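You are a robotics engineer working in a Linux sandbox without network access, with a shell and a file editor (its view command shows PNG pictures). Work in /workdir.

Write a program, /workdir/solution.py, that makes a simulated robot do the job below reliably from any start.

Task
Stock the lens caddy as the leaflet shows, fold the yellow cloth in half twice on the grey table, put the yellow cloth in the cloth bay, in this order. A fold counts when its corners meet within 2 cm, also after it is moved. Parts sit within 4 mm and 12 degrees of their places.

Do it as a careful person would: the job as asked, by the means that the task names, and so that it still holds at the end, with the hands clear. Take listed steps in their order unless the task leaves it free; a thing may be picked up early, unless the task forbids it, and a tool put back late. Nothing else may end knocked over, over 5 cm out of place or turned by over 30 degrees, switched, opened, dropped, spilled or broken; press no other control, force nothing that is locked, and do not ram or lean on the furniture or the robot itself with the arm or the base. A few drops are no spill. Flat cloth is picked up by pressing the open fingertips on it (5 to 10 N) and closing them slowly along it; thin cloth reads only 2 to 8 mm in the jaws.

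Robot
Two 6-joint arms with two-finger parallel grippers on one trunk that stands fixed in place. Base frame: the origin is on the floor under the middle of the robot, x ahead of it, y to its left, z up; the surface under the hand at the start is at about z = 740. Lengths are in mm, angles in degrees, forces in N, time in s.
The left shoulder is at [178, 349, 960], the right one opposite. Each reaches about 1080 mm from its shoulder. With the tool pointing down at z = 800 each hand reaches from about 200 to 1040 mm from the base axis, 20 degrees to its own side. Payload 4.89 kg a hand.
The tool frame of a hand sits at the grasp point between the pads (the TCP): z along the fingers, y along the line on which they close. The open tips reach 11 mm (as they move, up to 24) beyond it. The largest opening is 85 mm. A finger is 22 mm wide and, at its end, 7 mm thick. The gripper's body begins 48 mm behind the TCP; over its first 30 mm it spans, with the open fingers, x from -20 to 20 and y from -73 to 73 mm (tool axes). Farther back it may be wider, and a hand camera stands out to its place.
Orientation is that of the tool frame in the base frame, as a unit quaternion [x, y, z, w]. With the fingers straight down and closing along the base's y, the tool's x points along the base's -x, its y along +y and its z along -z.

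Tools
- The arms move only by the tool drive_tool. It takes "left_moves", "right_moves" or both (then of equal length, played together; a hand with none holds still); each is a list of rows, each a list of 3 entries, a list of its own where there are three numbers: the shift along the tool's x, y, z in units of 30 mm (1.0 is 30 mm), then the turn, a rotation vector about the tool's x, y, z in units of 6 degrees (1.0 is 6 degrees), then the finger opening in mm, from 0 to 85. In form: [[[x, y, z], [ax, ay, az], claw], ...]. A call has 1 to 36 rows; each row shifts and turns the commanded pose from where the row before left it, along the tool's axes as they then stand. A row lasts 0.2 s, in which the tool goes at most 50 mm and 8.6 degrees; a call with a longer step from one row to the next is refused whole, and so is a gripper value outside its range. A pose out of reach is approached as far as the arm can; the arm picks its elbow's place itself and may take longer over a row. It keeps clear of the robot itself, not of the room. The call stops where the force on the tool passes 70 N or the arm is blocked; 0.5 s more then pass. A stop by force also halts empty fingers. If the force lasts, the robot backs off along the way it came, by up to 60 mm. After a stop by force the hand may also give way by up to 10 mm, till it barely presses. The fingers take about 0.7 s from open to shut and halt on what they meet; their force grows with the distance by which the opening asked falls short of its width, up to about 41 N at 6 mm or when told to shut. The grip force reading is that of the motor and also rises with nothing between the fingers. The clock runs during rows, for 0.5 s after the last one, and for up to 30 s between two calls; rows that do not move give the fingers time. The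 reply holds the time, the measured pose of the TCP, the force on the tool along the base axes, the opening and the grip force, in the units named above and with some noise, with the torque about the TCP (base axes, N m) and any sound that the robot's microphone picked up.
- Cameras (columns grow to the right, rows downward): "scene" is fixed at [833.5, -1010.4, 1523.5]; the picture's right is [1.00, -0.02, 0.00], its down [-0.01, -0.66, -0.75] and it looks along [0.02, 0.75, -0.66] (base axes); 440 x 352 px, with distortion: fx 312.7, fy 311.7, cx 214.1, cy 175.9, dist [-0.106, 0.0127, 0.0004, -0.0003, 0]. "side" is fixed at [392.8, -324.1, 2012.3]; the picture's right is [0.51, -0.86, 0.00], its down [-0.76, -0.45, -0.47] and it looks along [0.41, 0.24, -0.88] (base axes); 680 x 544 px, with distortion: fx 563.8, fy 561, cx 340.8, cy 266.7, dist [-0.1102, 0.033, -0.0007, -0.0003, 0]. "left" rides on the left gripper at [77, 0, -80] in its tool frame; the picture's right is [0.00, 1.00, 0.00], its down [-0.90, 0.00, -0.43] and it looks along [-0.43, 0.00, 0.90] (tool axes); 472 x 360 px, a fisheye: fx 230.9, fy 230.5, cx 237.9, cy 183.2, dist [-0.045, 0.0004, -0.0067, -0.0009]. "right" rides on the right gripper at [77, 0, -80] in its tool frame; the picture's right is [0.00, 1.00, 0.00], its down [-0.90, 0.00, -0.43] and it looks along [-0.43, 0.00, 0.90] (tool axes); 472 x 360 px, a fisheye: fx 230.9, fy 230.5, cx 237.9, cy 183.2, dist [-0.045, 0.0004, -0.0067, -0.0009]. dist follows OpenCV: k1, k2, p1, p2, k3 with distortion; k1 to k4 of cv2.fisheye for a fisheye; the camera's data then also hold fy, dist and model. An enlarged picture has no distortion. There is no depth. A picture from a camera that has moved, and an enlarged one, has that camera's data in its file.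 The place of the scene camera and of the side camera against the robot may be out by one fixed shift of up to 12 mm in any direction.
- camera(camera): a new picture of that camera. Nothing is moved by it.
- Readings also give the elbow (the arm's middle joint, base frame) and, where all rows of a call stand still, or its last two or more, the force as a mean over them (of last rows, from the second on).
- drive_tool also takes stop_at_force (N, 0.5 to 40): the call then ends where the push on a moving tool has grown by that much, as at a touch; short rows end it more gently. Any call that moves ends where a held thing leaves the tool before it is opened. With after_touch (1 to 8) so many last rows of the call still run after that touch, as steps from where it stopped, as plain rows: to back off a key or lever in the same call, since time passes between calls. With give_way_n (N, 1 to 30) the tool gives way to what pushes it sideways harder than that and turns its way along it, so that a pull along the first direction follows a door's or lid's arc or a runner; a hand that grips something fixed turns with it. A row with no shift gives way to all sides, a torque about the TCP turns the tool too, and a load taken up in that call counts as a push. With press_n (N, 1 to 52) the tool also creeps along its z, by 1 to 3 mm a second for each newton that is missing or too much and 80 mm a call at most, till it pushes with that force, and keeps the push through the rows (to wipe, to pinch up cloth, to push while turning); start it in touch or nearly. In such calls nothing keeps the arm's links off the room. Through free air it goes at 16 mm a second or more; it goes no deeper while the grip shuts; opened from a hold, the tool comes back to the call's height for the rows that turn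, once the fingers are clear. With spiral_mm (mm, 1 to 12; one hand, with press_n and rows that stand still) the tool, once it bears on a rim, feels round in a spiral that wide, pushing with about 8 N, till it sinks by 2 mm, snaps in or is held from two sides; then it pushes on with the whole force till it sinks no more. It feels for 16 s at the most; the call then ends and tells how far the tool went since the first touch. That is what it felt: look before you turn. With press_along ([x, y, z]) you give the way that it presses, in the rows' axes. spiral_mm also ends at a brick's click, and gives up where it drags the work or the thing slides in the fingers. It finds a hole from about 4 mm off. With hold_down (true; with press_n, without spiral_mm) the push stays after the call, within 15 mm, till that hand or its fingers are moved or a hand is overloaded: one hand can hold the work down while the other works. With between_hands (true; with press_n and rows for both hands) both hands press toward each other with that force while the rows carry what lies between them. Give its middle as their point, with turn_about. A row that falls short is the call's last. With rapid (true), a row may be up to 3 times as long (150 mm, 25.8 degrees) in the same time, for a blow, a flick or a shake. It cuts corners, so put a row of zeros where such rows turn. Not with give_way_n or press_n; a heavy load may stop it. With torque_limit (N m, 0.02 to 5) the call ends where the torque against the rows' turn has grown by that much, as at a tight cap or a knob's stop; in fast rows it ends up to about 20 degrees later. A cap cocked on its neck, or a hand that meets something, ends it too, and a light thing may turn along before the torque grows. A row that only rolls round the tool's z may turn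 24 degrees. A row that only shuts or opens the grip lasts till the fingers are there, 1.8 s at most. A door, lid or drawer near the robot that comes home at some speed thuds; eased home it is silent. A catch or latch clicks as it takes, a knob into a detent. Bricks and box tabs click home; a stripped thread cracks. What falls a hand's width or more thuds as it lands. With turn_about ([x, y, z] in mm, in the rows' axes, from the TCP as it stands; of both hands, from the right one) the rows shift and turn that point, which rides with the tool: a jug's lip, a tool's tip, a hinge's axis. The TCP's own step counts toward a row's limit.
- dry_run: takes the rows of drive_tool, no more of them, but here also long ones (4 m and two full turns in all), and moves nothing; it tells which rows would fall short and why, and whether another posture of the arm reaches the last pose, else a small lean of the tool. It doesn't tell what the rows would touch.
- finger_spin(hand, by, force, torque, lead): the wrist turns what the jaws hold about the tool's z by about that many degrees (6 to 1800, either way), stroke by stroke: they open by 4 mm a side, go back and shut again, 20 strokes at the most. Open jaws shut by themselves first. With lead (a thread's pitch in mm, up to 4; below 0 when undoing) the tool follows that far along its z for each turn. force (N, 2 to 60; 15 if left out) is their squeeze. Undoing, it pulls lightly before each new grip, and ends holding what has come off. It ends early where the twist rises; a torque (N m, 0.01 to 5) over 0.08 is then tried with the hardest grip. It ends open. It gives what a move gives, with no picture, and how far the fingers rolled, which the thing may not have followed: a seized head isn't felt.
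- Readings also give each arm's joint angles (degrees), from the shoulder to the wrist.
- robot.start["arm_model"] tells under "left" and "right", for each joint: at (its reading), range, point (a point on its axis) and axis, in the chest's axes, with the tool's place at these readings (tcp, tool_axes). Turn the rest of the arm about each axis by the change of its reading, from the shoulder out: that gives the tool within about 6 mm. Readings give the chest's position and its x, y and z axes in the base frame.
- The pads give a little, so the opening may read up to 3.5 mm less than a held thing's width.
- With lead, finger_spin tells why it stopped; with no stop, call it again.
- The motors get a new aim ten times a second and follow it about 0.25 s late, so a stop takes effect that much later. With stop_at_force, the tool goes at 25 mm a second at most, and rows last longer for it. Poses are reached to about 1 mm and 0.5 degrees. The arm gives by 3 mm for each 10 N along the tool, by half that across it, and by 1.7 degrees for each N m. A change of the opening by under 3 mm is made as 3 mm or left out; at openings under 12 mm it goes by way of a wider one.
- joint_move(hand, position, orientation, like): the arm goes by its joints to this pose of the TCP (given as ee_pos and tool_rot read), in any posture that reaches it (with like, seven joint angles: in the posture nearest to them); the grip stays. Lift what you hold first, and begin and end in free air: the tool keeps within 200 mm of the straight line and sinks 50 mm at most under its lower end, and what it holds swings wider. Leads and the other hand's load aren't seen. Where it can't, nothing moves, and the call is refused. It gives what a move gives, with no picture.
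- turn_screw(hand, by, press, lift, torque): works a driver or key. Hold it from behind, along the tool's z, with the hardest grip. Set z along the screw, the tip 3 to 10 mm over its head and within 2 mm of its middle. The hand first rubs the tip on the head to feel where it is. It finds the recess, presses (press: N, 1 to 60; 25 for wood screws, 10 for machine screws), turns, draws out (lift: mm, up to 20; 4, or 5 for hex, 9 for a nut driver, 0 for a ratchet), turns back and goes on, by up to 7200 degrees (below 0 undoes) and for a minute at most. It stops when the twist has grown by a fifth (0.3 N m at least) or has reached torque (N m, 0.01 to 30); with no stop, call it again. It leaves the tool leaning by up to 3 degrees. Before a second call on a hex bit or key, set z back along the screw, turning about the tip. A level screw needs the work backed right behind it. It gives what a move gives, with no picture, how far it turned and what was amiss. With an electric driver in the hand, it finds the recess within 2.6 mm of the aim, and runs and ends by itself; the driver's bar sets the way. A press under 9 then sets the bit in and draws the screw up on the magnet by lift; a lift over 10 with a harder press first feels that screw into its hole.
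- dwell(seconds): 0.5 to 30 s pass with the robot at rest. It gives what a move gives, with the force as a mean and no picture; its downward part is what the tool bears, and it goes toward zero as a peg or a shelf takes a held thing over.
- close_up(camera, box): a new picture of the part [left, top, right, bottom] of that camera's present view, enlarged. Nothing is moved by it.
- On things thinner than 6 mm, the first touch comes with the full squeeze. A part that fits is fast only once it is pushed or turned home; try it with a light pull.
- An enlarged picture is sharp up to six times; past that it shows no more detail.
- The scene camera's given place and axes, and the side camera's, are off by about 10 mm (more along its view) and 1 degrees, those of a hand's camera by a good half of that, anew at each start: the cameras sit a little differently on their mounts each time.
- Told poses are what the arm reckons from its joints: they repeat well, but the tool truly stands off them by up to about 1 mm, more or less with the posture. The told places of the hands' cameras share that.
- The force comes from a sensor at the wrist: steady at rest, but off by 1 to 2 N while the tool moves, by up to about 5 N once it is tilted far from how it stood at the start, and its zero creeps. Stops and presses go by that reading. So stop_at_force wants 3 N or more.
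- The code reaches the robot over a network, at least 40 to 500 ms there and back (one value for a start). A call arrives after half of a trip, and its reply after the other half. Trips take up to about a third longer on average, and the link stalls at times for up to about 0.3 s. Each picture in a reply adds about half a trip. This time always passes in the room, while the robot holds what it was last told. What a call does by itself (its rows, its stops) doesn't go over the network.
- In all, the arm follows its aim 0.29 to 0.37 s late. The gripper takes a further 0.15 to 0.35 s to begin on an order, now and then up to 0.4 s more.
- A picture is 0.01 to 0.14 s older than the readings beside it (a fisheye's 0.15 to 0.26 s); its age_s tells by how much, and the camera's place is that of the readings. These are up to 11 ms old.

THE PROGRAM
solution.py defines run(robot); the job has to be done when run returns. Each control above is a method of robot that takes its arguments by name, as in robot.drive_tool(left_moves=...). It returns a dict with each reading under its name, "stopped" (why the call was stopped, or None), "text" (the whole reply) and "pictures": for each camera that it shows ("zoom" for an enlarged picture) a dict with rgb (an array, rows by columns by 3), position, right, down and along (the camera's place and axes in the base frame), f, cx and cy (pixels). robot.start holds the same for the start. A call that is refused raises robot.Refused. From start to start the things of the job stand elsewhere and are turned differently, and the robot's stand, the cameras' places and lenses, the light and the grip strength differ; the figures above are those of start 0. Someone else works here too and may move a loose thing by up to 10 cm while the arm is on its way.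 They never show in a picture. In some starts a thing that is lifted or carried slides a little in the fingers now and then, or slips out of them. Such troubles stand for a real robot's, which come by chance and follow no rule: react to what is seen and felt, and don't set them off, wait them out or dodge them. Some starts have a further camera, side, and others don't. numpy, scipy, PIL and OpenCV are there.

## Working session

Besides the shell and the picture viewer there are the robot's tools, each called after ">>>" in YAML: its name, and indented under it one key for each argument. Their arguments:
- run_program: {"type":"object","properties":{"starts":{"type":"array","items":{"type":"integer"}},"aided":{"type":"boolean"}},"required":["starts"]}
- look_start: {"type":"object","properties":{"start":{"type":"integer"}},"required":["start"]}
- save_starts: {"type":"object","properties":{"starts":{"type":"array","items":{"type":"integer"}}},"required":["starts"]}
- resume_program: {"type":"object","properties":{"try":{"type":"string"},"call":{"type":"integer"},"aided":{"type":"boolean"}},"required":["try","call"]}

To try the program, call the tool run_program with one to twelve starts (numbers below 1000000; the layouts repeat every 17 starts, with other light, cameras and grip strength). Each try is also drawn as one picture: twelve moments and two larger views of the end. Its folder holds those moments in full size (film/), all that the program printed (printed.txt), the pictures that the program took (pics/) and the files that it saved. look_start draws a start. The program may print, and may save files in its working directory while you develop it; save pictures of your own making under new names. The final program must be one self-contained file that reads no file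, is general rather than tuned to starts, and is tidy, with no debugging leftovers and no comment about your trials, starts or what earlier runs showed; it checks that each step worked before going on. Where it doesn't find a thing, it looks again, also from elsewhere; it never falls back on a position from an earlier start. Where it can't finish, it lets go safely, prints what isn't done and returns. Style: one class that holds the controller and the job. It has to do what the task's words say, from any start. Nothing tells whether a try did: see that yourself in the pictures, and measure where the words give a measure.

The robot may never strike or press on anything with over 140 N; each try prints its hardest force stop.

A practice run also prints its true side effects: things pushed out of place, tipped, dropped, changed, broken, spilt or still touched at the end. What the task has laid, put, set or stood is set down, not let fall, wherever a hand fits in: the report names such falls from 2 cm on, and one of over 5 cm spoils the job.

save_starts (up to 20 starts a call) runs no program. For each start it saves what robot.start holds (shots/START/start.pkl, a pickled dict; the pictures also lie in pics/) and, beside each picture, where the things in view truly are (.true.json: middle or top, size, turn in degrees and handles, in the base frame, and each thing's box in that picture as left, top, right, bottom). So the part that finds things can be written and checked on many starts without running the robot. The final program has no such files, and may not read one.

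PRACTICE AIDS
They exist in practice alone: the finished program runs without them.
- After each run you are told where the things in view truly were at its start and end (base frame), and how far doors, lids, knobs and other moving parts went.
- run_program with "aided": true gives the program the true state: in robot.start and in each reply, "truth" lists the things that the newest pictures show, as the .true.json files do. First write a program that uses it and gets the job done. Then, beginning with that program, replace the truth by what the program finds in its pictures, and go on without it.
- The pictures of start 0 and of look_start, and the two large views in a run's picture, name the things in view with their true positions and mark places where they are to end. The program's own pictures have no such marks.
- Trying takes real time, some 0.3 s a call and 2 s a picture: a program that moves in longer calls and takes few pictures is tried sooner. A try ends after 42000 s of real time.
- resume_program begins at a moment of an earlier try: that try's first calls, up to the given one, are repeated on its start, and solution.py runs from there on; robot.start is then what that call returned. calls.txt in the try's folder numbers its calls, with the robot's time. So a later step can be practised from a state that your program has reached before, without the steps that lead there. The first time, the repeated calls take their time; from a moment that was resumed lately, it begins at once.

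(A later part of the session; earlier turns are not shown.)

View /tmp/a.png

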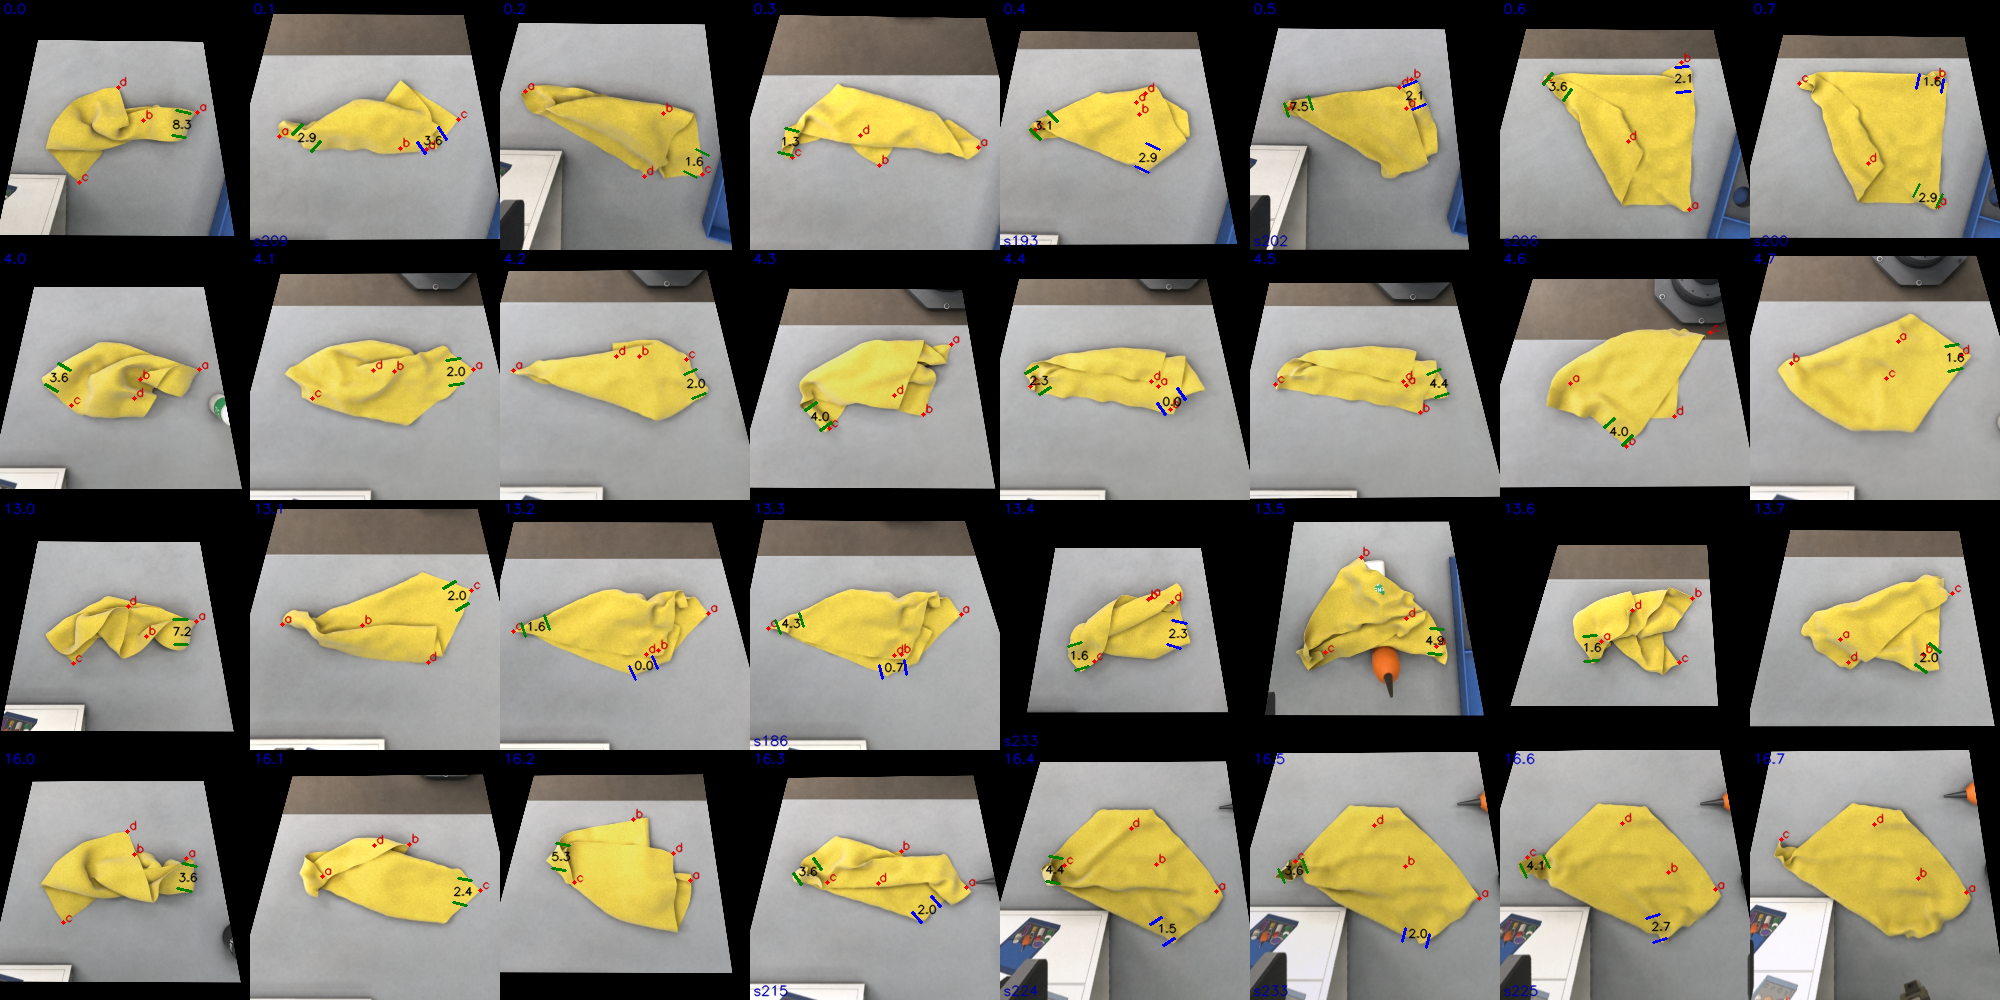

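```bash
cd /workdir && wc -l src/* && cat src/00_head.py src/05_init.py src/10_motion.py
```

```text
  109 src/00_head.py
   27 src/05_init.py
  132 src/10_motion.py
   44 src/15_room.py
  241 src/20_camera.py
   30 src/25_table.py
   93 src/30_caddy.py
   63 src/40_shapes.py
  197 src/45_spot.py
  305 src/50_stock.py
   53 src/55_arms.py
  108 src/60_cloth_see.py
  162 src/65_cloth_hands.py
  126 src/70_fold.py
   79 src/dev.py
 1769 total
"""Stock the lens caddy, fold the yellow cloth twice and lay it in the cloth bay.

Lengths are in mm and angles in degrees. A hand's pose is the array
[x, y, z, yaw, pitch, roll] in the base frame: at zero angles the fingers point
down, close along y and have the camera behind them; pitch leans the fingers
ahead and roll leans them to the left. A body is a pair (origin, rotation).
"""
from itertools import combinations, islice, product

import cv2
import numpy as np
from scipy import ndimage
from scipy.optimize import least_squares
from scipy.spatial.transform import Rotation

HANDS = ("left", "right")
WORKER = "left"
SIDE = {"left": 1.0, "right": -1.0}
OTHER = {"left": "right", "right": "left"}
UP = np.array([0.0, 0.0, 1.0])
AROUND = np.vstack([np.eye(3), -np.eye(3)])
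FINGERS_DOWN = Rotation.from_quat([0, 1, 0, 0])
TABLE_Z = 740.0
TRAVEL_Z = 930.0
# A carried part's foot passes this high over the table: above the tallest part in its hole.
CARRY = 114.0
# Above this height the window's frame stands out over the table's back edge.
WINDOW_Z, WINDOW_FRAME = 1170.0, 40.0

# The hand's camera: its place and a line of sight that passes the fingers (tool frame).
CAMERA_PLACE = np.array([77.0, 0.0, -80.0])
SIGHT = np.array([-0.17, 0.0, 0.985])
# Yaw, distance, lean and side step of the views that tell how a camera sits on its mount.
CALIBRATION_VIEWS = ((0, 310, 0, 130), (0, 310, 0, -130), (-60, 300, -20, 0), (-125, 220, 0, 0),
                     (0, 215, 0, 0), (0, 330, 25, 0), (70, 300, -15, 0), (125, 220, 0, 0))

# The arm: tool to wrist, the wrist's two offsets, and the span of the two long links.
WRIST_BACK, WRIST_ASIDE, WRIST_AHEAD, ARM_SPAN = 242.0, 134.0, 100.0, 817.0

# Balls (x, y, z in the tool frame, and radius) that fill a nearly shut hand and its camera.
HAND_BALLS = np.array([(0, y, z, radius) for z, aside, radius in ((8, 12, 16), (-20, 22, 22), (-55, 42, 26))
                       for y in (-aside, aside)]
                      + [(0, 0, -100, 46), (0, 0, -145, 46), (50, 0, -92, 26), (80, 0, -87, 32)], float)
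ARM_GAP = 25.0
LEANS = [lean for lean in product(range(-48, 49, 8), repeat=2) if np.hypot(*lean) < 52]
# Both hands work best near this place.
WORKPLACE = np.array([450.0, 0.0, TABLE_Z])

# The caddy, in its own frame: x across it, y towards the cloth bay, z up from the table.
CADDY_HALF = np.array([91.0, 158.0])
CADDY_TOP, CADDY_FLOOR, FOAM_TOP = 27.5, 4.0, 22.0
FOAM_MIDDLE = np.array([0.0, -86.0, FOAM_TOP])
BAY_MIDDLE = np.array([0.0, 69.0, CADDY_FLOOR])
BAY_HALF = np.array([87.0, 85.0])

# The parts in the leaflet's order. hole: x, y and radius in the caddy's frame.
# profile: (height, radius, colour from there on) up the outline of the round part.
# hold: height of the fingertips over the part's foot, and the width that they meet.
PARTS = {
    "spare lens": dict(
        hole=(-55.0, -54.0, 27.0), hold=(26.0, 52.0), mark=("dusky", 32.0),
        profile=[(0, 25, "black"), (2, 26, "black"), (40.5, 26, "black"), (42, 24.5, "brown"),
                 (42, 21, "black"), (38, 21, "any")]),
    "air blower": dict(
        hole=(10.0, -54.0, 21.0), hold=(29.5, 39.0), mark=("orange", 32.0),
        profile=[(0, 17.5, "orange"), (6, 19.5, "orange"), (41.5, 19.5, "orange"), (55, 15.5, "orange"),
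                 (63.5, 6.2, "black"), (98, 2, "black")]),
    "wipes tin": dict(
        hole=(64.0, -54.0, 16.0), hold=(34.0, 31.0), mark=("speck", 40.0),
        profile=[(0, 15, "steel"), (23.5, 15, "white"), (44, 15, "steel"), (44, 15.5, "steel"),
                 (54, 15.5, "steel"), (56, 14.8, "steel")]),
    "lens fluid bottle": dict(
        hole=(-64.0, -124.0, 17.0), hold=(30.0, 32.0), mark=("green", 34.0),
        profile=[(0, 16, "white"), (20.5, 16, "green"), (47, 16, "white"), (51.5, 16, "white"),
                 (58.5, 7.5, "green"), (72, 7.5, "green"), (80, 3.5, "green")]),
    "swab tube": dict(
        hole=(-15.0, -124.0, 13.0), hold=(50.0, 26.0), mark=("red", 72.0),
        profile=[(0, 12, "white"), (63.5, 12, "red"), (63.5, 13, "red"), (75, 13, "red"), (76, 12, "red")]),
    "lens brush": dict(
        hole=(27.0, -124.0, 10.0), hold=(28.0, 18.0), mark=("yellow", 22.0),
        profile=[(0, 9, "yellow"), (44, 9, "yellow"), (45, 7.5, "steel"), (57, 7.5, "brown"),
                 (68, 9.5, "brown"), (76, 7.5, "brown")]),
    "inspection torch": dict(
        hole=(68.0, -124.0, 12.0), hold=(44.0, 17.0), mark=("purple", 37.0),
        profile=[(0, 11, "purple"), (17.5, 11, "purple"), (26, 8.5, "purple"), (71, 8.5, "purple"),
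                 (74, 7, "purple")]),
}
# How far the jaws shut past a part's width to hold it, and open past it to let it go.
SQUEEZE, RELEASE = 5.5, 8.0

# The cloth's side, and the opening with which the fingertips are set on it.
CLOTH, PINCH = 250.0, 35.0
# How far inside an edge it is pinched, how high the hands come in over it, and how far it is drawn along.
INSET, HOVER, DRAG = 14.0, 80.0, 45.0

# Hue range, least saturation and least brightness (the table's is 1) of each colour.
COLOURS = {
    "red": (-15, 12, 0.4, 0.3), "orange": (13, 33, 0.55, 0.35), "yellow": (36, 68, 0.36, 0.2),
    "green": (120, 165, 0.29, 0.25), "blue": (200, 236, 0.4, 0.15), "violet": (242, 268, 0.22, 0.05),
    "purple": (272, 320, 0.3, 0.15),
}


class Job:
    """The controller of both arms and the job that they do."""

    class Unfinished(Exception):
        """A step could not be done."""

    def __init__(self, robot):
        self.robot = robot
        self.now = robot.start
        chest = np.array(self.now["chest position"], float)
        self.shoulder = {hand: chest + self.now["arm_model"][hand]["point"][0] for hand in HANDS}
        self.opening = {hand: 85.0 for hand in HANDS}
        self.mount = {hand: np.zeros(6) for hand in HANDS}
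        self.skews = {hand: [] for hand in HANDS}
        self.grey = {hand: np.full(3, 150.0) for hand in HANDS}
        self.lens = {}
        for hand in HANDS:
            pose, picture = self.pose(hand), self.now["pictures"][hand]
            back = self.attitude(pose).inv()
            self.lens[hand] = {**picture, **{key: back.apply(picture[key]) for key in ("right", "down", "along")},
                               "position": CAMERA_PLACE}
        self.table = None
        self.caddy = None
        self.parts = {}
        self.stocked = set()
        self.held = None
        self.in_hand = None
        self.heap = np.zeros((0, 3))
        self.clutter = np.zeros((0, 4))
        self.free = None
        self.pinched = {}
        self.facing = 0.0

    # ------------------------------------------------------------------ motion

    @staticmethod
    def attitude(pose):
        """The tool's rotation at a pose."""
        return Rotation.from_euler("ZYX", [pose[3], -pose[4], pose[5]], degrees=True) * FINGERS_DOWN

    @staticmethod
    def turn(angle):
        return Rotation.from_euler("z", angle, degrees=True)

    @staticmethod
    def heading(way):
        return np.degrees(np.arctan2(way[1], way[0]))

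    @staticmethod
    def unit(way):
        return way / np.maximum(np.linalg.norm(way, axis=-1, keepdims=True), 1e-9)

    @staticmethod
    def wrap(angle, around=0.0):
        return (angle - around + 180.0) % 360.0 - 180.0 + around

    def bearing(self, hand, wrist):
        """The heading of the arm's plane when its wrist is at that point."""
        out = wrist[:2] - self.shoulder[hand][:2]
        aside = np.arcsin(min(1.0, WRIST_ASIDE / np.linalg.norm(out)))
        return self.heading(out) + SIDE[hand] * np.degrees(aside)

    def pose(self, hand):
        """The measured pose of a hand."""
        return self.pose_of(hand, self.now[hand + "_ee_pos"], Rotation.from_quat(self.now[hand + "_tool_rot"]))

    def pose_of(self, hand, place, rotation):
        yaw, pitch, roll = (rotation * FINGERS_DOWN.inv()).as_euler("ZYX", degrees=True)
        return np.r_[place, self.wrap(yaw, self.bearing(hand, np.asarray(place, float))), -pitch, roll]

    def spare_reach(self, hand, pose):
        """How much farther the arm could stretch at this pose; below zero it can't take it."""
        along = self.attitude(pose).apply(UP)
        wrist = pose[:3] - WRIST_BACK * along
        bearing = self.bearing(hand, wrist)
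        if abs(pose[3] - bearing) > 155:
            return -100.0
        aside = self.turn(bearing).apply([0.0, 1.0, 0.0])
        link = wrist - WRIST_AHEAD * self.unit(np.cross(along, aside)) - self.shoulder[hand]
        span = np.linalg.norm(link - (link @ aside) * aside)
        return min(ARM_SPAN - 10 - span, span - 220)

    def drive(self, rows, **options):
        """Plays rows for one or both hands; returns why they were stopped, or None."""
        for first in range(0, len(next(iter(rows.values()))), 36):
            moves = {hand + "_moves": rows[hand][first:first + 36] for hand in rows}
            self.now = self.robot.drive_tool(**moves, **options)
            if self.now["stopped"]:
                self.note("stop", self.now["stopped"][:110])
                return self.now["stopped"]
        return None

    def still(self, hand, count):
        return [[[0, 0, 0], [0, 0, 0], float(self.opening[hand])]] * count

    def move(self, ways, step=45.0, rest=0, **options):
        """Takes the hands together through their lists of poses, by step mm a row at most."""
        at = {hand: self.pose(hand) for hand in ways}
        rows = {hand: [] for hand in ways}
        for goals in zip(*ways.values()):
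            legs = [np.asarray(goal, float) - at[hand] for hand, goal in zip(ways, goals)]
            count = max(1, *(int(np.ceil(max(np.linalg.norm(leg[:3]) / step, np.abs(leg[3:]).sum() / 8)))
                             for leg in legs))
            for hand, leg in zip(ways, legs):
                for _ in range(count):
                    back = self.attitude(at[hand]).inv()
                    at[hand] = at[hand] + leg / count
                    swing = (back * self.attitude(at[hand])).as_rotvec(degrees=True)
                    rows[hand].append([(back.apply(leg[:3] / count) / 30).tolist(),
                                       (swing / 6).tolist(), float(self.opening[hand])])
        return self.drive({hand: rows[hand] + self.still(hand, rest) for hand in ways}, **options)

    def go(self, hand, *poses, **options):
        return self.move({hand: poses}, **options)

    def settle(self, hand, pose):
        """Takes up what a move has left between the hand and its goal."""
        for _ in range(3):
            miss = np.abs(self.pose(hand) - pose)
            if miss[:3].max() < 0.3 and miss[3:].max() < 0.3:
                break
            self.go(hand, pose, step=10.0)

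    def travel(self, hand, pose, height=TRAVEL_Z, **options):
        """Goes up, across above everything on the table and round the other arm, and down to the pose."""
        here, other = self.pose(hand), self.limbs(OTHER[hand], self.pose(OTHER[hand]))
        ends = np.array([here, pose], float)
        ends[:, 2] = np.maximum(ends[:, 2], height)
        close = np.linalg.norm(ends[:, :2] - other[0, :2], axis=1) < 400
        ways = []
        for back, aside in sorted(product(range(0, 200, 20), (0, 120, 240)), key=sum):
            way = list(ends - [back, 0, 0, 0, 0, 0])
            if aside:
                way = [way[0], *(way + np.outer(close, [0, SIDE[hand] * aside, 0, 0, 0, 0])), way[1]]
            passed = np.vstack([np.linspace(*leg, 12) for leg in zip(way, way[1:])])
            if all(self.fits(hand, between, -8) for between in passed):
                gap = min(self.apart(self.limbs(hand, between), other) for between in passed)
                ways.append((gap, back, way))
                if gap > ARM_GAP:
                    break
        _, back, way = max(ways, key=lambda way: way[0], default=(0, 180, list(ends - [180, 0, 0, 0, 0, 0])))
        if back:
            way = [self.raised(here, min(70, ends[0, 2] - here[2])), *way]
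        stopped = self.go(hand, *way, pose, **options)
        if stopped:
            self.go(hand, self.raised(self.pose(hand), 60))
        return stopped

    @staticmethod
    def raised(pose, by):
        return pose + np.array([0, 0, by, 0, 0, 0.0])

    def jaws(self, openings, rows=2):
        self.opening.update(openings)
        self.drive({hand: self.still(hand, rows) for hand in openings})

    def width(self, hand):
        return self.now[hand + "_gripper_width"]

    def park(self, hand):
        """Draws a hand back to its own side, out of the other's way and view."""
        pose = np.array([430.0, SIDE[hand] * 480, 1080.0, 0, 0, 0])
        if np.abs(self.pose(hand) - pose).max() > 5:
            self.travel(hand, pose)
```

```bash
cd /workdir && cat src/55_arms.py src/60_cloth_see.py src/65_cloth_hands.py
```

```text
    # -------------------------------------------------------- both arms at once

    def limbs(self, hand, pose):
        """Balls, as x, y, z and radius, that fill a hand, its wrist and its forearm at a pose."""
        rotation = self.attitude(pose)
        along = rotation.apply(UP)
        wrist = pose[:3] - WRIST_BACK * along
        aside = self.turn(self.bearing(hand, wrist)).apply([0.0, 1.0, 0.0])
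        link = wrist - WRIST_AHEAD * self.unit(np.cross(along, aside))
        forearm = link + SIDE[hand] * WRIST_ASIDE * aside
        back = self.shoulder[hand] - forearm
        rise = self.unit(np.cross(aside, back)) * np.sqrt(max(0.0, ARM_SPAN ** 2 - back @ back))
        balls = [np.c_[pose[:3] + rotation.apply(HAND_BALLS[:, :3]), HAND_BALLS[:, 3]]]
        for start, end, radius in ((wrist + 60 * along, wrist - 15 * along, 58), (link, forearm, 58),
                                   (forearm, forearm + (back + rise) / 2, 52)):
            balls.append(np.c_[np.linspace(start, end, 7), np.full(7, radius)])
        return np.vstack(balls)

    @staticmethod
    def apart(some, others):
        """The least distance between two sets of balls."""
        distances = np.linalg.norm(some[:, None, :3] - others[:, :3], axis=-1)
        return (distances - some[:, None, 3] - others[:, 3]).min(initial=1000.0)

    def tips_at(self, place, yaw, pitch=0.0, roll=0.0):
        """The pose that has the shut fingers' tips at a place."""
        pose = np.array([0, 0, 0, yaw, pitch, roll], float)
        pose[:3] = place - self.attitude(pose).apply(self.tip_length(0) * UP)
        return pose

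    def tips(self, hand):
        pose = self.pose(hand)
        return pose[:3] + self.attitude(pose).apply(self.tip_length(0) * UP)

    def allowed(self, hand, options, rises):
        """Of the options, each a cost and a pose, those that clear the room at these rises; the cheapest first."""
        for cost, pose in sorted(options, key=lambda option: option[0]):
            if all(self.fits(hand, self.raised(pose, rise), 5, PINCH) for rise in rises):
                balls = self.limbs(hand, pose)
                if self.apart(balls, self.clutter) > 2 and (balls[2:, 2] - balls[2:, 3]).min() > TABLE_Z:
                    yield cost, pose, balls

    def easiest(self, options, rises=(0,)):
        """The least cost at which each hand takes one of its options clear of the other, and the poses."""
        streams = [self.allowed(hand, options[hand], rises) for hand in options]
        found = [[] for _ in options]
        for count in (1, 8, 60):
            found = [some + list(islice(stream, count)) for some, stream in zip(found, streams)]
            for choice in sorted(product(*found), key=lambda choice: sum(option[0] for option in choice)):
                if len(choice) < 2 or self.apart(choice[0][2], choice[1][2]) > ARM_GAP:
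                    return sum(option[0] for option in choice), {hand: one[1] for hand, one in zip(options, choice)}
        return np.inf, None

    # ---------------------------------------------------------- seeing the cloth

    def trace(self, picture, middle):
        """The cloth as a picture shows it from above, mapped at 1 mm to the pixel round a place; or None.

        depth is the distance from its outline, positive inside, and rough how much it is creased.
        """
        grid = self.plane(middle - 280, middle + 280, 1.0, middle[2])
        pixels = self.project(picture, grid)
        tone = self.sample(picture["tone"], pixels)
        yellow = self.sample(self.coloured(picture, "yellow"), pixels) > 0.5
        patches, count = ndimage.label(ndimage.binary_opening(ndimage.binary_closing(yellow, iterations=2)))
        sizes = np.bincount(patches.ravel(), minlength=2)[1:]
        if sizes.max() < 0.07 * CLOTH ** 2:
            return None
        mask = ndimage.binary_fill_holes(patches == 1 + sizes.argmax())
        tint = 1 - tone[..., 2] / np.maximum(tone[..., 0], 0.05)
        mask = (ndimage.binary_erosion(mask, iterations=3)
                | ndimage.binary_dilation(mask, iterations=2) & (tint > 0.62 * np.median(tint[mask])))
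        mask = ndimage.gaussian_filter(mask.astype(float), 1.0) > 0.5
        outline = max(cv2.findContours(mask.astype(np.uint8), cv2.RETR_EXTERNAL, cv2.CHAIN_APPROX_NONE)[0], key=len)
        outline = ndimage.gaussian_filter1d(outline[:, 0, ::-1].astype(float), 1.5, axis=0, mode="wrap")
        run = np.cumsum(np.linalg.norm(outline - np.roll(outline, 1, 0), axis=1))
        outline = np.stack([np.interp(np.arange(0, run[-1], 1.0), run, axis, period=run[-1]) for axis in outline.T], -1)
        depth = ndimage.distance_transform_edt(mask) - ndimage.distance_transform_edt(~mask)
        shade = np.log(tone[..., :2].mean(-1) + 0.05)
        rough = ndimage.gaussian_gradient_magnitude(shade, 2.0) * (depth > 5)
        shown = ndimage.binary_erosion(self.sample(picture["open"], pixels) > 0.99)
        return dict(origin=grid[0, 0, :2], depth=depth, rough=rough, outline=outline + grid[0, 0, :2],
                    middle=grid[mask].mean(0), area=mask.sum() / CLOTH ** 2, whole=shown[depth > -4].all(), tone=tone)

    def mapped(self, cloth, key, points):
        """The values of one of the cloth's maps at these points."""
        return self.sample(cloth[key], (np.asarray(points)[..., :2] - cloth["origin"])[..., ::-1], -300.0)

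    def vertices(self, cloth):
        """The outline's corners. Each has its place, angle, two straight sides and how clean a corner it is."""
        outline = cloth["outline"]
        ahead, behind = (self.unit(np.roll(outline, shift, 0) - outline) for shift in (-22, 22))
        angles = np.degrees(np.arccos(np.clip(np.sum(ahead * behind, -1), -1, 1)))
        angles[self.mapped(cloth, "depth", outline + 11 * (ahead + behind)) < 0] = 180
        found = []
        for index in np.flatnonzero((angles == ndimage.minimum_filter1d(angles, 41, mode="wrap")) & (angles < 145)):
            place, ways, ends = outline[index], [], []
            for way in (1, -1):
                side = np.roll(outline, -index, 0)[::way][4:int(1.1 * CLOTH)]
                ways.append(self.unit(side[30:50].mean(0) - side[:12].mean(0)))
                lengths = [length for length in range(10, len(side), 3)
                           if self.bow(side[:length]) < 2.5 + 0.035 * length]
                ends.append(side[max(lengths, default=10)])
            angle = np.degrees(np.arccos(ways[0] @ ways[1]))
            patch = self.plane((6, 6), (56, 56), 2.0, 0)[..., :2].reshape(-1, 2)
            rough = np.percentile(self.mapped(cloth, "rough", place + patch[patch.sum(1) < 70] @ ways), 95)
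            runs = np.linalg.norm(ends - place, axis=1)
            clean = np.exp(-((angle - 90) / 24) ** 2 - (rough / 0.022) ** 2) * min(1.0, runs.min() / 60)
            found.append(dict(place=place, angle=angle, ways=ways, ends=ends, runs=runs, clean=clean, rough=rough))
        return found

    def bow(self, line):
        """How far a line of points strays from the chord between its ends."""
        along = self.unit(line[-1] - line[0])
        return np.abs((line - line[0]) @ [-along[1], along[0]]).max()

    def see_cloth(self, near):
        """Looks down on the cloth near a place till it is wholly in view; returns its map, or None."""
        for hand, distance in (("right", 370), ("right", 370), ("right", 450), ("left", 450)):
            middle = np.r_[near[:2], self.ground(near) + 2]
            pose = self.viewpoint(hand, middle, distance, 0)
            if pose is None:
                continue
            self.park(OTHER[hand])
            self.opening[hand] = 85.0
            self.travel(hand, pose, rest=2)
            picture = self.look(hand)
            cloth = self.trace(picture, middle)
            if cloth is not None and cloth["whole"]:
                picture = self.look(hand, np.c_[cloth["outline"], np.full(len(cloth["outline"]), middle[2])][::10, None] + 25 * AROUND)
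                cloth = self.trace(picture, cloth["middle"])
                self.keep("cloth", dict(p=picture, t=self.truth("yellow cloth")))
            if cloth is not None and cloth["whole"]:
                return cloth
            near = near if cloth is None else cloth["middle"]
        return None

    def leeway(self, points):
        """How far these points lie inside the free part of the table."""
        return self.sample(self.free, (points[..., :2] - self.table[0] + 200)[..., ::-1] / 4, -200.0)

    def map_room(self, taken, heights):
        """Maps the free part of the table and fills what stands on it with balls."""
        grid = self.plane(self.table[0] - 200, self.table[1] + 200, 4.0, TABLE_Z)
        local = self.caddy[1].inv().apply(grid.reshape(-1, 3) - self.caddy[0]).reshape(grid.shape)
        caddy = (np.abs(local[..., :2]) - CADDY_HALF).max(-1)
        on = ((grid[..., :2] > self.table[0]) & (grid[..., :2] < self.table[1])).all(-1)
        free = on & (caddy > 0) & ~taken(grid)
        self.free = 4 * (ndimage.distance_transform_edt(free) - ndimage.distance_transform_edt(~free))
        walls = grid[(np.abs(caddy + 2) < 2)][::3] + (CADDY_TOP - 5) * UP
        balls = [np.c_[walls, np.full(len(walls), 5.0)]]
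        for name, (foot, rotation) in self.parts.items():
            radius = PARTS[name]["hole"][2]
            axis = np.linspace(radius, self.height(name) - radius / 2, 5)[:, None] * rotation.apply(UP)
            balls.append(np.c_[foot + axis, np.full(5, radius + 2)])
        coarse = grid[::6, ::6]
        places = coarse[taken(coarse)]
        for share in (0.3, 0.65, 1.0):
            balls.append(np.c_[places + (share * heights(places) - 14)[:, None] * UP, np.full(len(places), 18.0)])
        self.clutter = np.vstack(balls)

    # -------------------------------------------------------- handling the cloth

    def pinch_options(self, place, yaw, cost=0.0):
        """Costs and poses at which the open fingertips stand on both sides of a place, at any pitch."""
        options = []
        for pitch in range(-40, 41, 8):
            pose = np.array([0, 0, 0, yaw, pitch, 0], float)
            touch = [np.clip(pitch / 2, -7, 7), 0, self.tip_length(PINCH) + 1.5]
            pose[:3] = np.r_[place[:2], TABLE_Z] - self.attitude(pose).apply(touch)
            options.append((cost + abs(pitch) / 3, pose))
        return options

    def corner_options(self, hand, cloth, place, outward):
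        """Pinches, at every yaw, that have both fingertips on the cloth as near to a place as can be."""
        spots = self.plane(place - 60, place + 60, 2.0, 0).reshape(-1, 3)
        spots = spots[self.mapped(cloth, "depth", spots) > 9]
        options = []
        for yaw in self.bearing(hand, place) + np.arange(-135, 136, 15):
            pads = self.turn(yaw).apply([[0, PINCH / 2 + 3, 0], [0, -PINCH / 2 - 3, 0]])
            fit = spots[self.mapped(cloth, "depth", spots[:, None] + pads).min(1) > 4]
            if len(fit):
                distances = np.linalg.norm(fit[:, :2] - place, axis=1)
                askew = abs(self.wrap(yaw + 180 - self.heading(outward)))
                options += self.pinch_options(fit[distances.argmin()], yaw, distances.min() / 2 + askew / 25)
        return options

    def unshifted(self, hand, cloth):
        """Whether a hand's camera shows the cloth where it was mapped."""
        picture = self.look(hand)
        grid = self.plane(self.tips(hand) - 90, self.tips(hand) + 90, 3.0, TABLE_Z + 3)
        yellow, shown = self.share([picture], [self.coloured(picture, "yellow")], grid)
        depth = self.mapped(cloth, "depth", grid)
        inside, outside = (shown > 0) & (depth > 8), (shown > 0) & (depth < -14)
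        wrong = np.sum(inside & (yellow < 0.5)) + np.sum(outside & (yellow > 0.5))
        self.note("unshifted", hand, wrong, inside.sum(), picture=picture if wrong > 20 else None)
        return wrong < 40 + 0.12 * inside.sum()

    def outside(self, hand, pose, middle, rise):
        """The pose raised, and drawn away from the middle between the hands as far as there is room."""
        away = np.r_[(pose[:2] - middle[:2]) / max(50.0, np.linalg.norm(pose[:2] - middle[:2])), 0, 0, 0, 0]
        options = [(-by, self.raised(pose, rise) + by * away) for by in (40, 20)]
        return next(self.allowed(hand, options, (0,)), (0, self.raised(pose, rise)))[1]

    def pinch(self, cloth, poses, heading):
        """Pinches the cloth up with one hand or both, to draw it off along a heading; tells whether they hold it."""
        across = self.turn(heading).apply([0, 1, 0])
        middle = np.mean([pose[:3] for pose in poses.values()], 0)
        for hand in HANDS[::-1]:
            if hand not in poses:
                self.park(hand)
        for hand in sorted(poses, reverse=True):
            self.opening[hand] = PINCH
            self.travel(hand, self.outside(hand, poses[hand], middle, HOVER))
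        if not self.sweep_to({hand: [self.raised(pose, 45)] for hand, pose in poses.items()}, step=25.0, rest=2):
            return False
        if not all(self.unshifted(hand, cloth) for hand in poses):
            return False
        self.move({hand: [self.raised(pose, 20)] for hand, pose in poses.items()}, step=15.0)
        self.move({hand: [self.raised(pose, 3)] for hand, pose in poses.items()}, step=5.0, stop_at_force=5)
        rows = [[[0, 0, 0], [0, 0, 0], float(opening)] for opening in np.r_[PINCH, np.arange(PINCH, 0, -5), 0, 0, 0]]
        self.opening.update({hand: 0.0 for hand in poses})
        self.drive({hand: rows for hand in poses}, press_n=7)
        self.note("pinched", *[x for hand in poses for x in (hand, self.pose(hand), self.pose(hand)[:3] - poses[hand][:3], self.width(hand))])
        self.facing = heading
        self.pinched = {hand: (np.sign((pose[:3] - middle) @ across), pose[3] - heading) for hand, pose in poses.items()}
        self.move({hand: [self.raised(self.pose(hand), 15)] for hand in poses}, step=8.0)
        return self.holds_cloth()

    def holds_cloth(self):
        return all(self.width(hand) > 0.6 for hand in self.pinched)

    def sweep_to(self, ways, **options):
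        """Moves the hands together; tells whether they got there."""
        stopped = self.move(ways, **options)
        short = max(np.linalg.norm(self.pose(hand)[:3] - way[-1][:3]) for hand, way in ways.items())
        if short > 10: self.note("SHORT", short, *[x for hand, way in ways.items() for x in (self.pose(hand), way[-1])], self.now["text"][:200])
        return not stopped and short < 10

    def hold(self):
        """The middle between the pinching fingertips, and their span."""
        tips = np.array([self.tips(hand) for hand in self.pinched])
        return tips.mean(0), np.linalg.norm(tips[0] - tips[-1])

    def stance(self, middle, heading, span):
        """The cost and the poses, leaning as little as they may, of holding the cloth in this way."""
        options = {}
        for hand, (side, twist) in self.pinched.items():
            place = middle + self.turn(heading).apply([0, side * span / 2, 0])
            yaw = np.clip(heading + twist, *(self.bearing(hand, place) + np.array([-140, 140])))
            options[hand] = [(np.hypot(*lean) / 3, self.tips_at(place, yaw, *lean)) for lean in LEANS]
        return self.easiest(options)

    def bring(self, *stations, **options):
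        """Carries the pinched cloth through stations of middle, heading and span; tells whether it got there."""
        middle, span = self.hold()
        last, ways = np.r_[middle, self.facing, span], []
        for station in (np.r_[station] for station in stations):
            count = 1 + int(max(abs(station[3] - last[3]) / 25, np.linalg.norm(station[:3] - last[:3]) / 170))
            ways += [self.stance(at[:3], *at[3:])[1] for at in np.linspace(last, station, count + 1)[1:]]
            last = station
        if None in ways:
            self.note("NO STANCE", stations)
            return False
        self.facing = last[3]
        return self.sweep_to({hand: [way[hand] for way in ways] for hand in self.pinched}, **options) and self.holds_cloth()

    def stretch(self, most):
        """Draws the hands apart till the cloth between them is taut, and eases off a little."""
        middle, span = self.hold()
        poses = self.stance(middle, self.facing, most)[1]
        if poses is not None:
            self.move({hand: [pose] for hand, pose in poses.items()}, step=2.5, stop_at_force=3.5)
        middle, span = self.hold()
        self.note("stretched", span, self.now["left_force"], self.now["right_force"], self.width("left"), self.width("right"))
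        return self.holds_cloth() and self.bring((middle, self.facing, span - 8), step=10.0, rest=2)

    def plan_lay(self, footprint, span, awkward):
        """The stations along which the hanging cloth is drawn down onto a free part of the table, or None.

        The footprint is given from the hands' middle, with x along the way; awkward rates each heading.
        """
        length = -footprint[:, 0].min()
        ends = self.plane(self.table[0], self.table[1], 12.0, TABLE_Z).reshape(-1, 3)
        plans = []
        for heading in range(-180, 180, 15):
            heading = self.wrap(heading, self.facing)
            turn = self.turn(heading)
            room = self.leeway(ends[:, None] + turn.apply(footprint)).min(1)
            reach = np.linalg.norm(ends + turn.apply(footprint.mean(0)) - WORKPLACE, axis=1)
            costs = 2 * np.maximum(0, 18 - room) + reach / 10 + awkward(heading)
            plans.append((costs.min(), ends[costs.argmin()], heading))
        best = np.inf, None
        for cost, end, heading in sorted(plans, key=lambda plan: plan[0])[:8]:
            way = self.turn(heading).apply([1, 0, 0])
            stations = [(end + ahead * way + up * UP, heading, span)
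                        for ahead, up in ((-length - DRAG, length + 12), (-DRAG, 22), (-12, 8), (0, 6))]
            if cost < best[0]:
                cost += sum(self.stance(*station)[0] for station in stations[::3]) / 2
                best = min(best, (cost, stations), key=lambda plan: plan[0])
        self.note("lay plan", best[0], best[1] and best[1][-1])
        return best[1]

    def lay(self, footprint, awkward):
        """Lays the hanging cloth out by drawing it along the table; tells whether that went as planned."""
        stations = self.plan_lay(footprint, self.hold()[1], awkward)
        return (stations is not None and self.bring(stations[0], step=30.0, rest=6)
                and self.bring(*stations[1:], step=22.0, rest=2))

    def unpinch(self):
        """Lets the cloth go on the table, lowering it first if it still hangs, and lifts the hands off it."""
        middle, span = self.hold()
        if middle[2] > TABLE_Z + 25:
            places = self.plane(self.table[0], self.table[1], 20.0, TABLE_Z).reshape(-1, 3)
            place = places[np.argmax(np.minimum(self.leeway(places), 150) - np.linalg.norm(places - WORKPLACE, axis=1) / 5)]
            self.note("LOWERING", middle, place)
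            self.bring((np.r_[place[:2], middle[2]], self.facing, span), step=25.0)
            self.bring((place + 18 * UP, self.facing, span), step=25.0)
        middle, hands, self.pinched = self.hold()[0], list(self.pinched), {}
        self.jaws({hand: 26.0 for hand in hands}, 3)
        self.move({hand: [self.raised(self.pose(hand), 35)] for hand in hands}, step=10.0)
        self.move({hand: [self.outside(hand, self.pose(hand), middle, HOVER - 35)] for hand in hands}, step=25.0)
```

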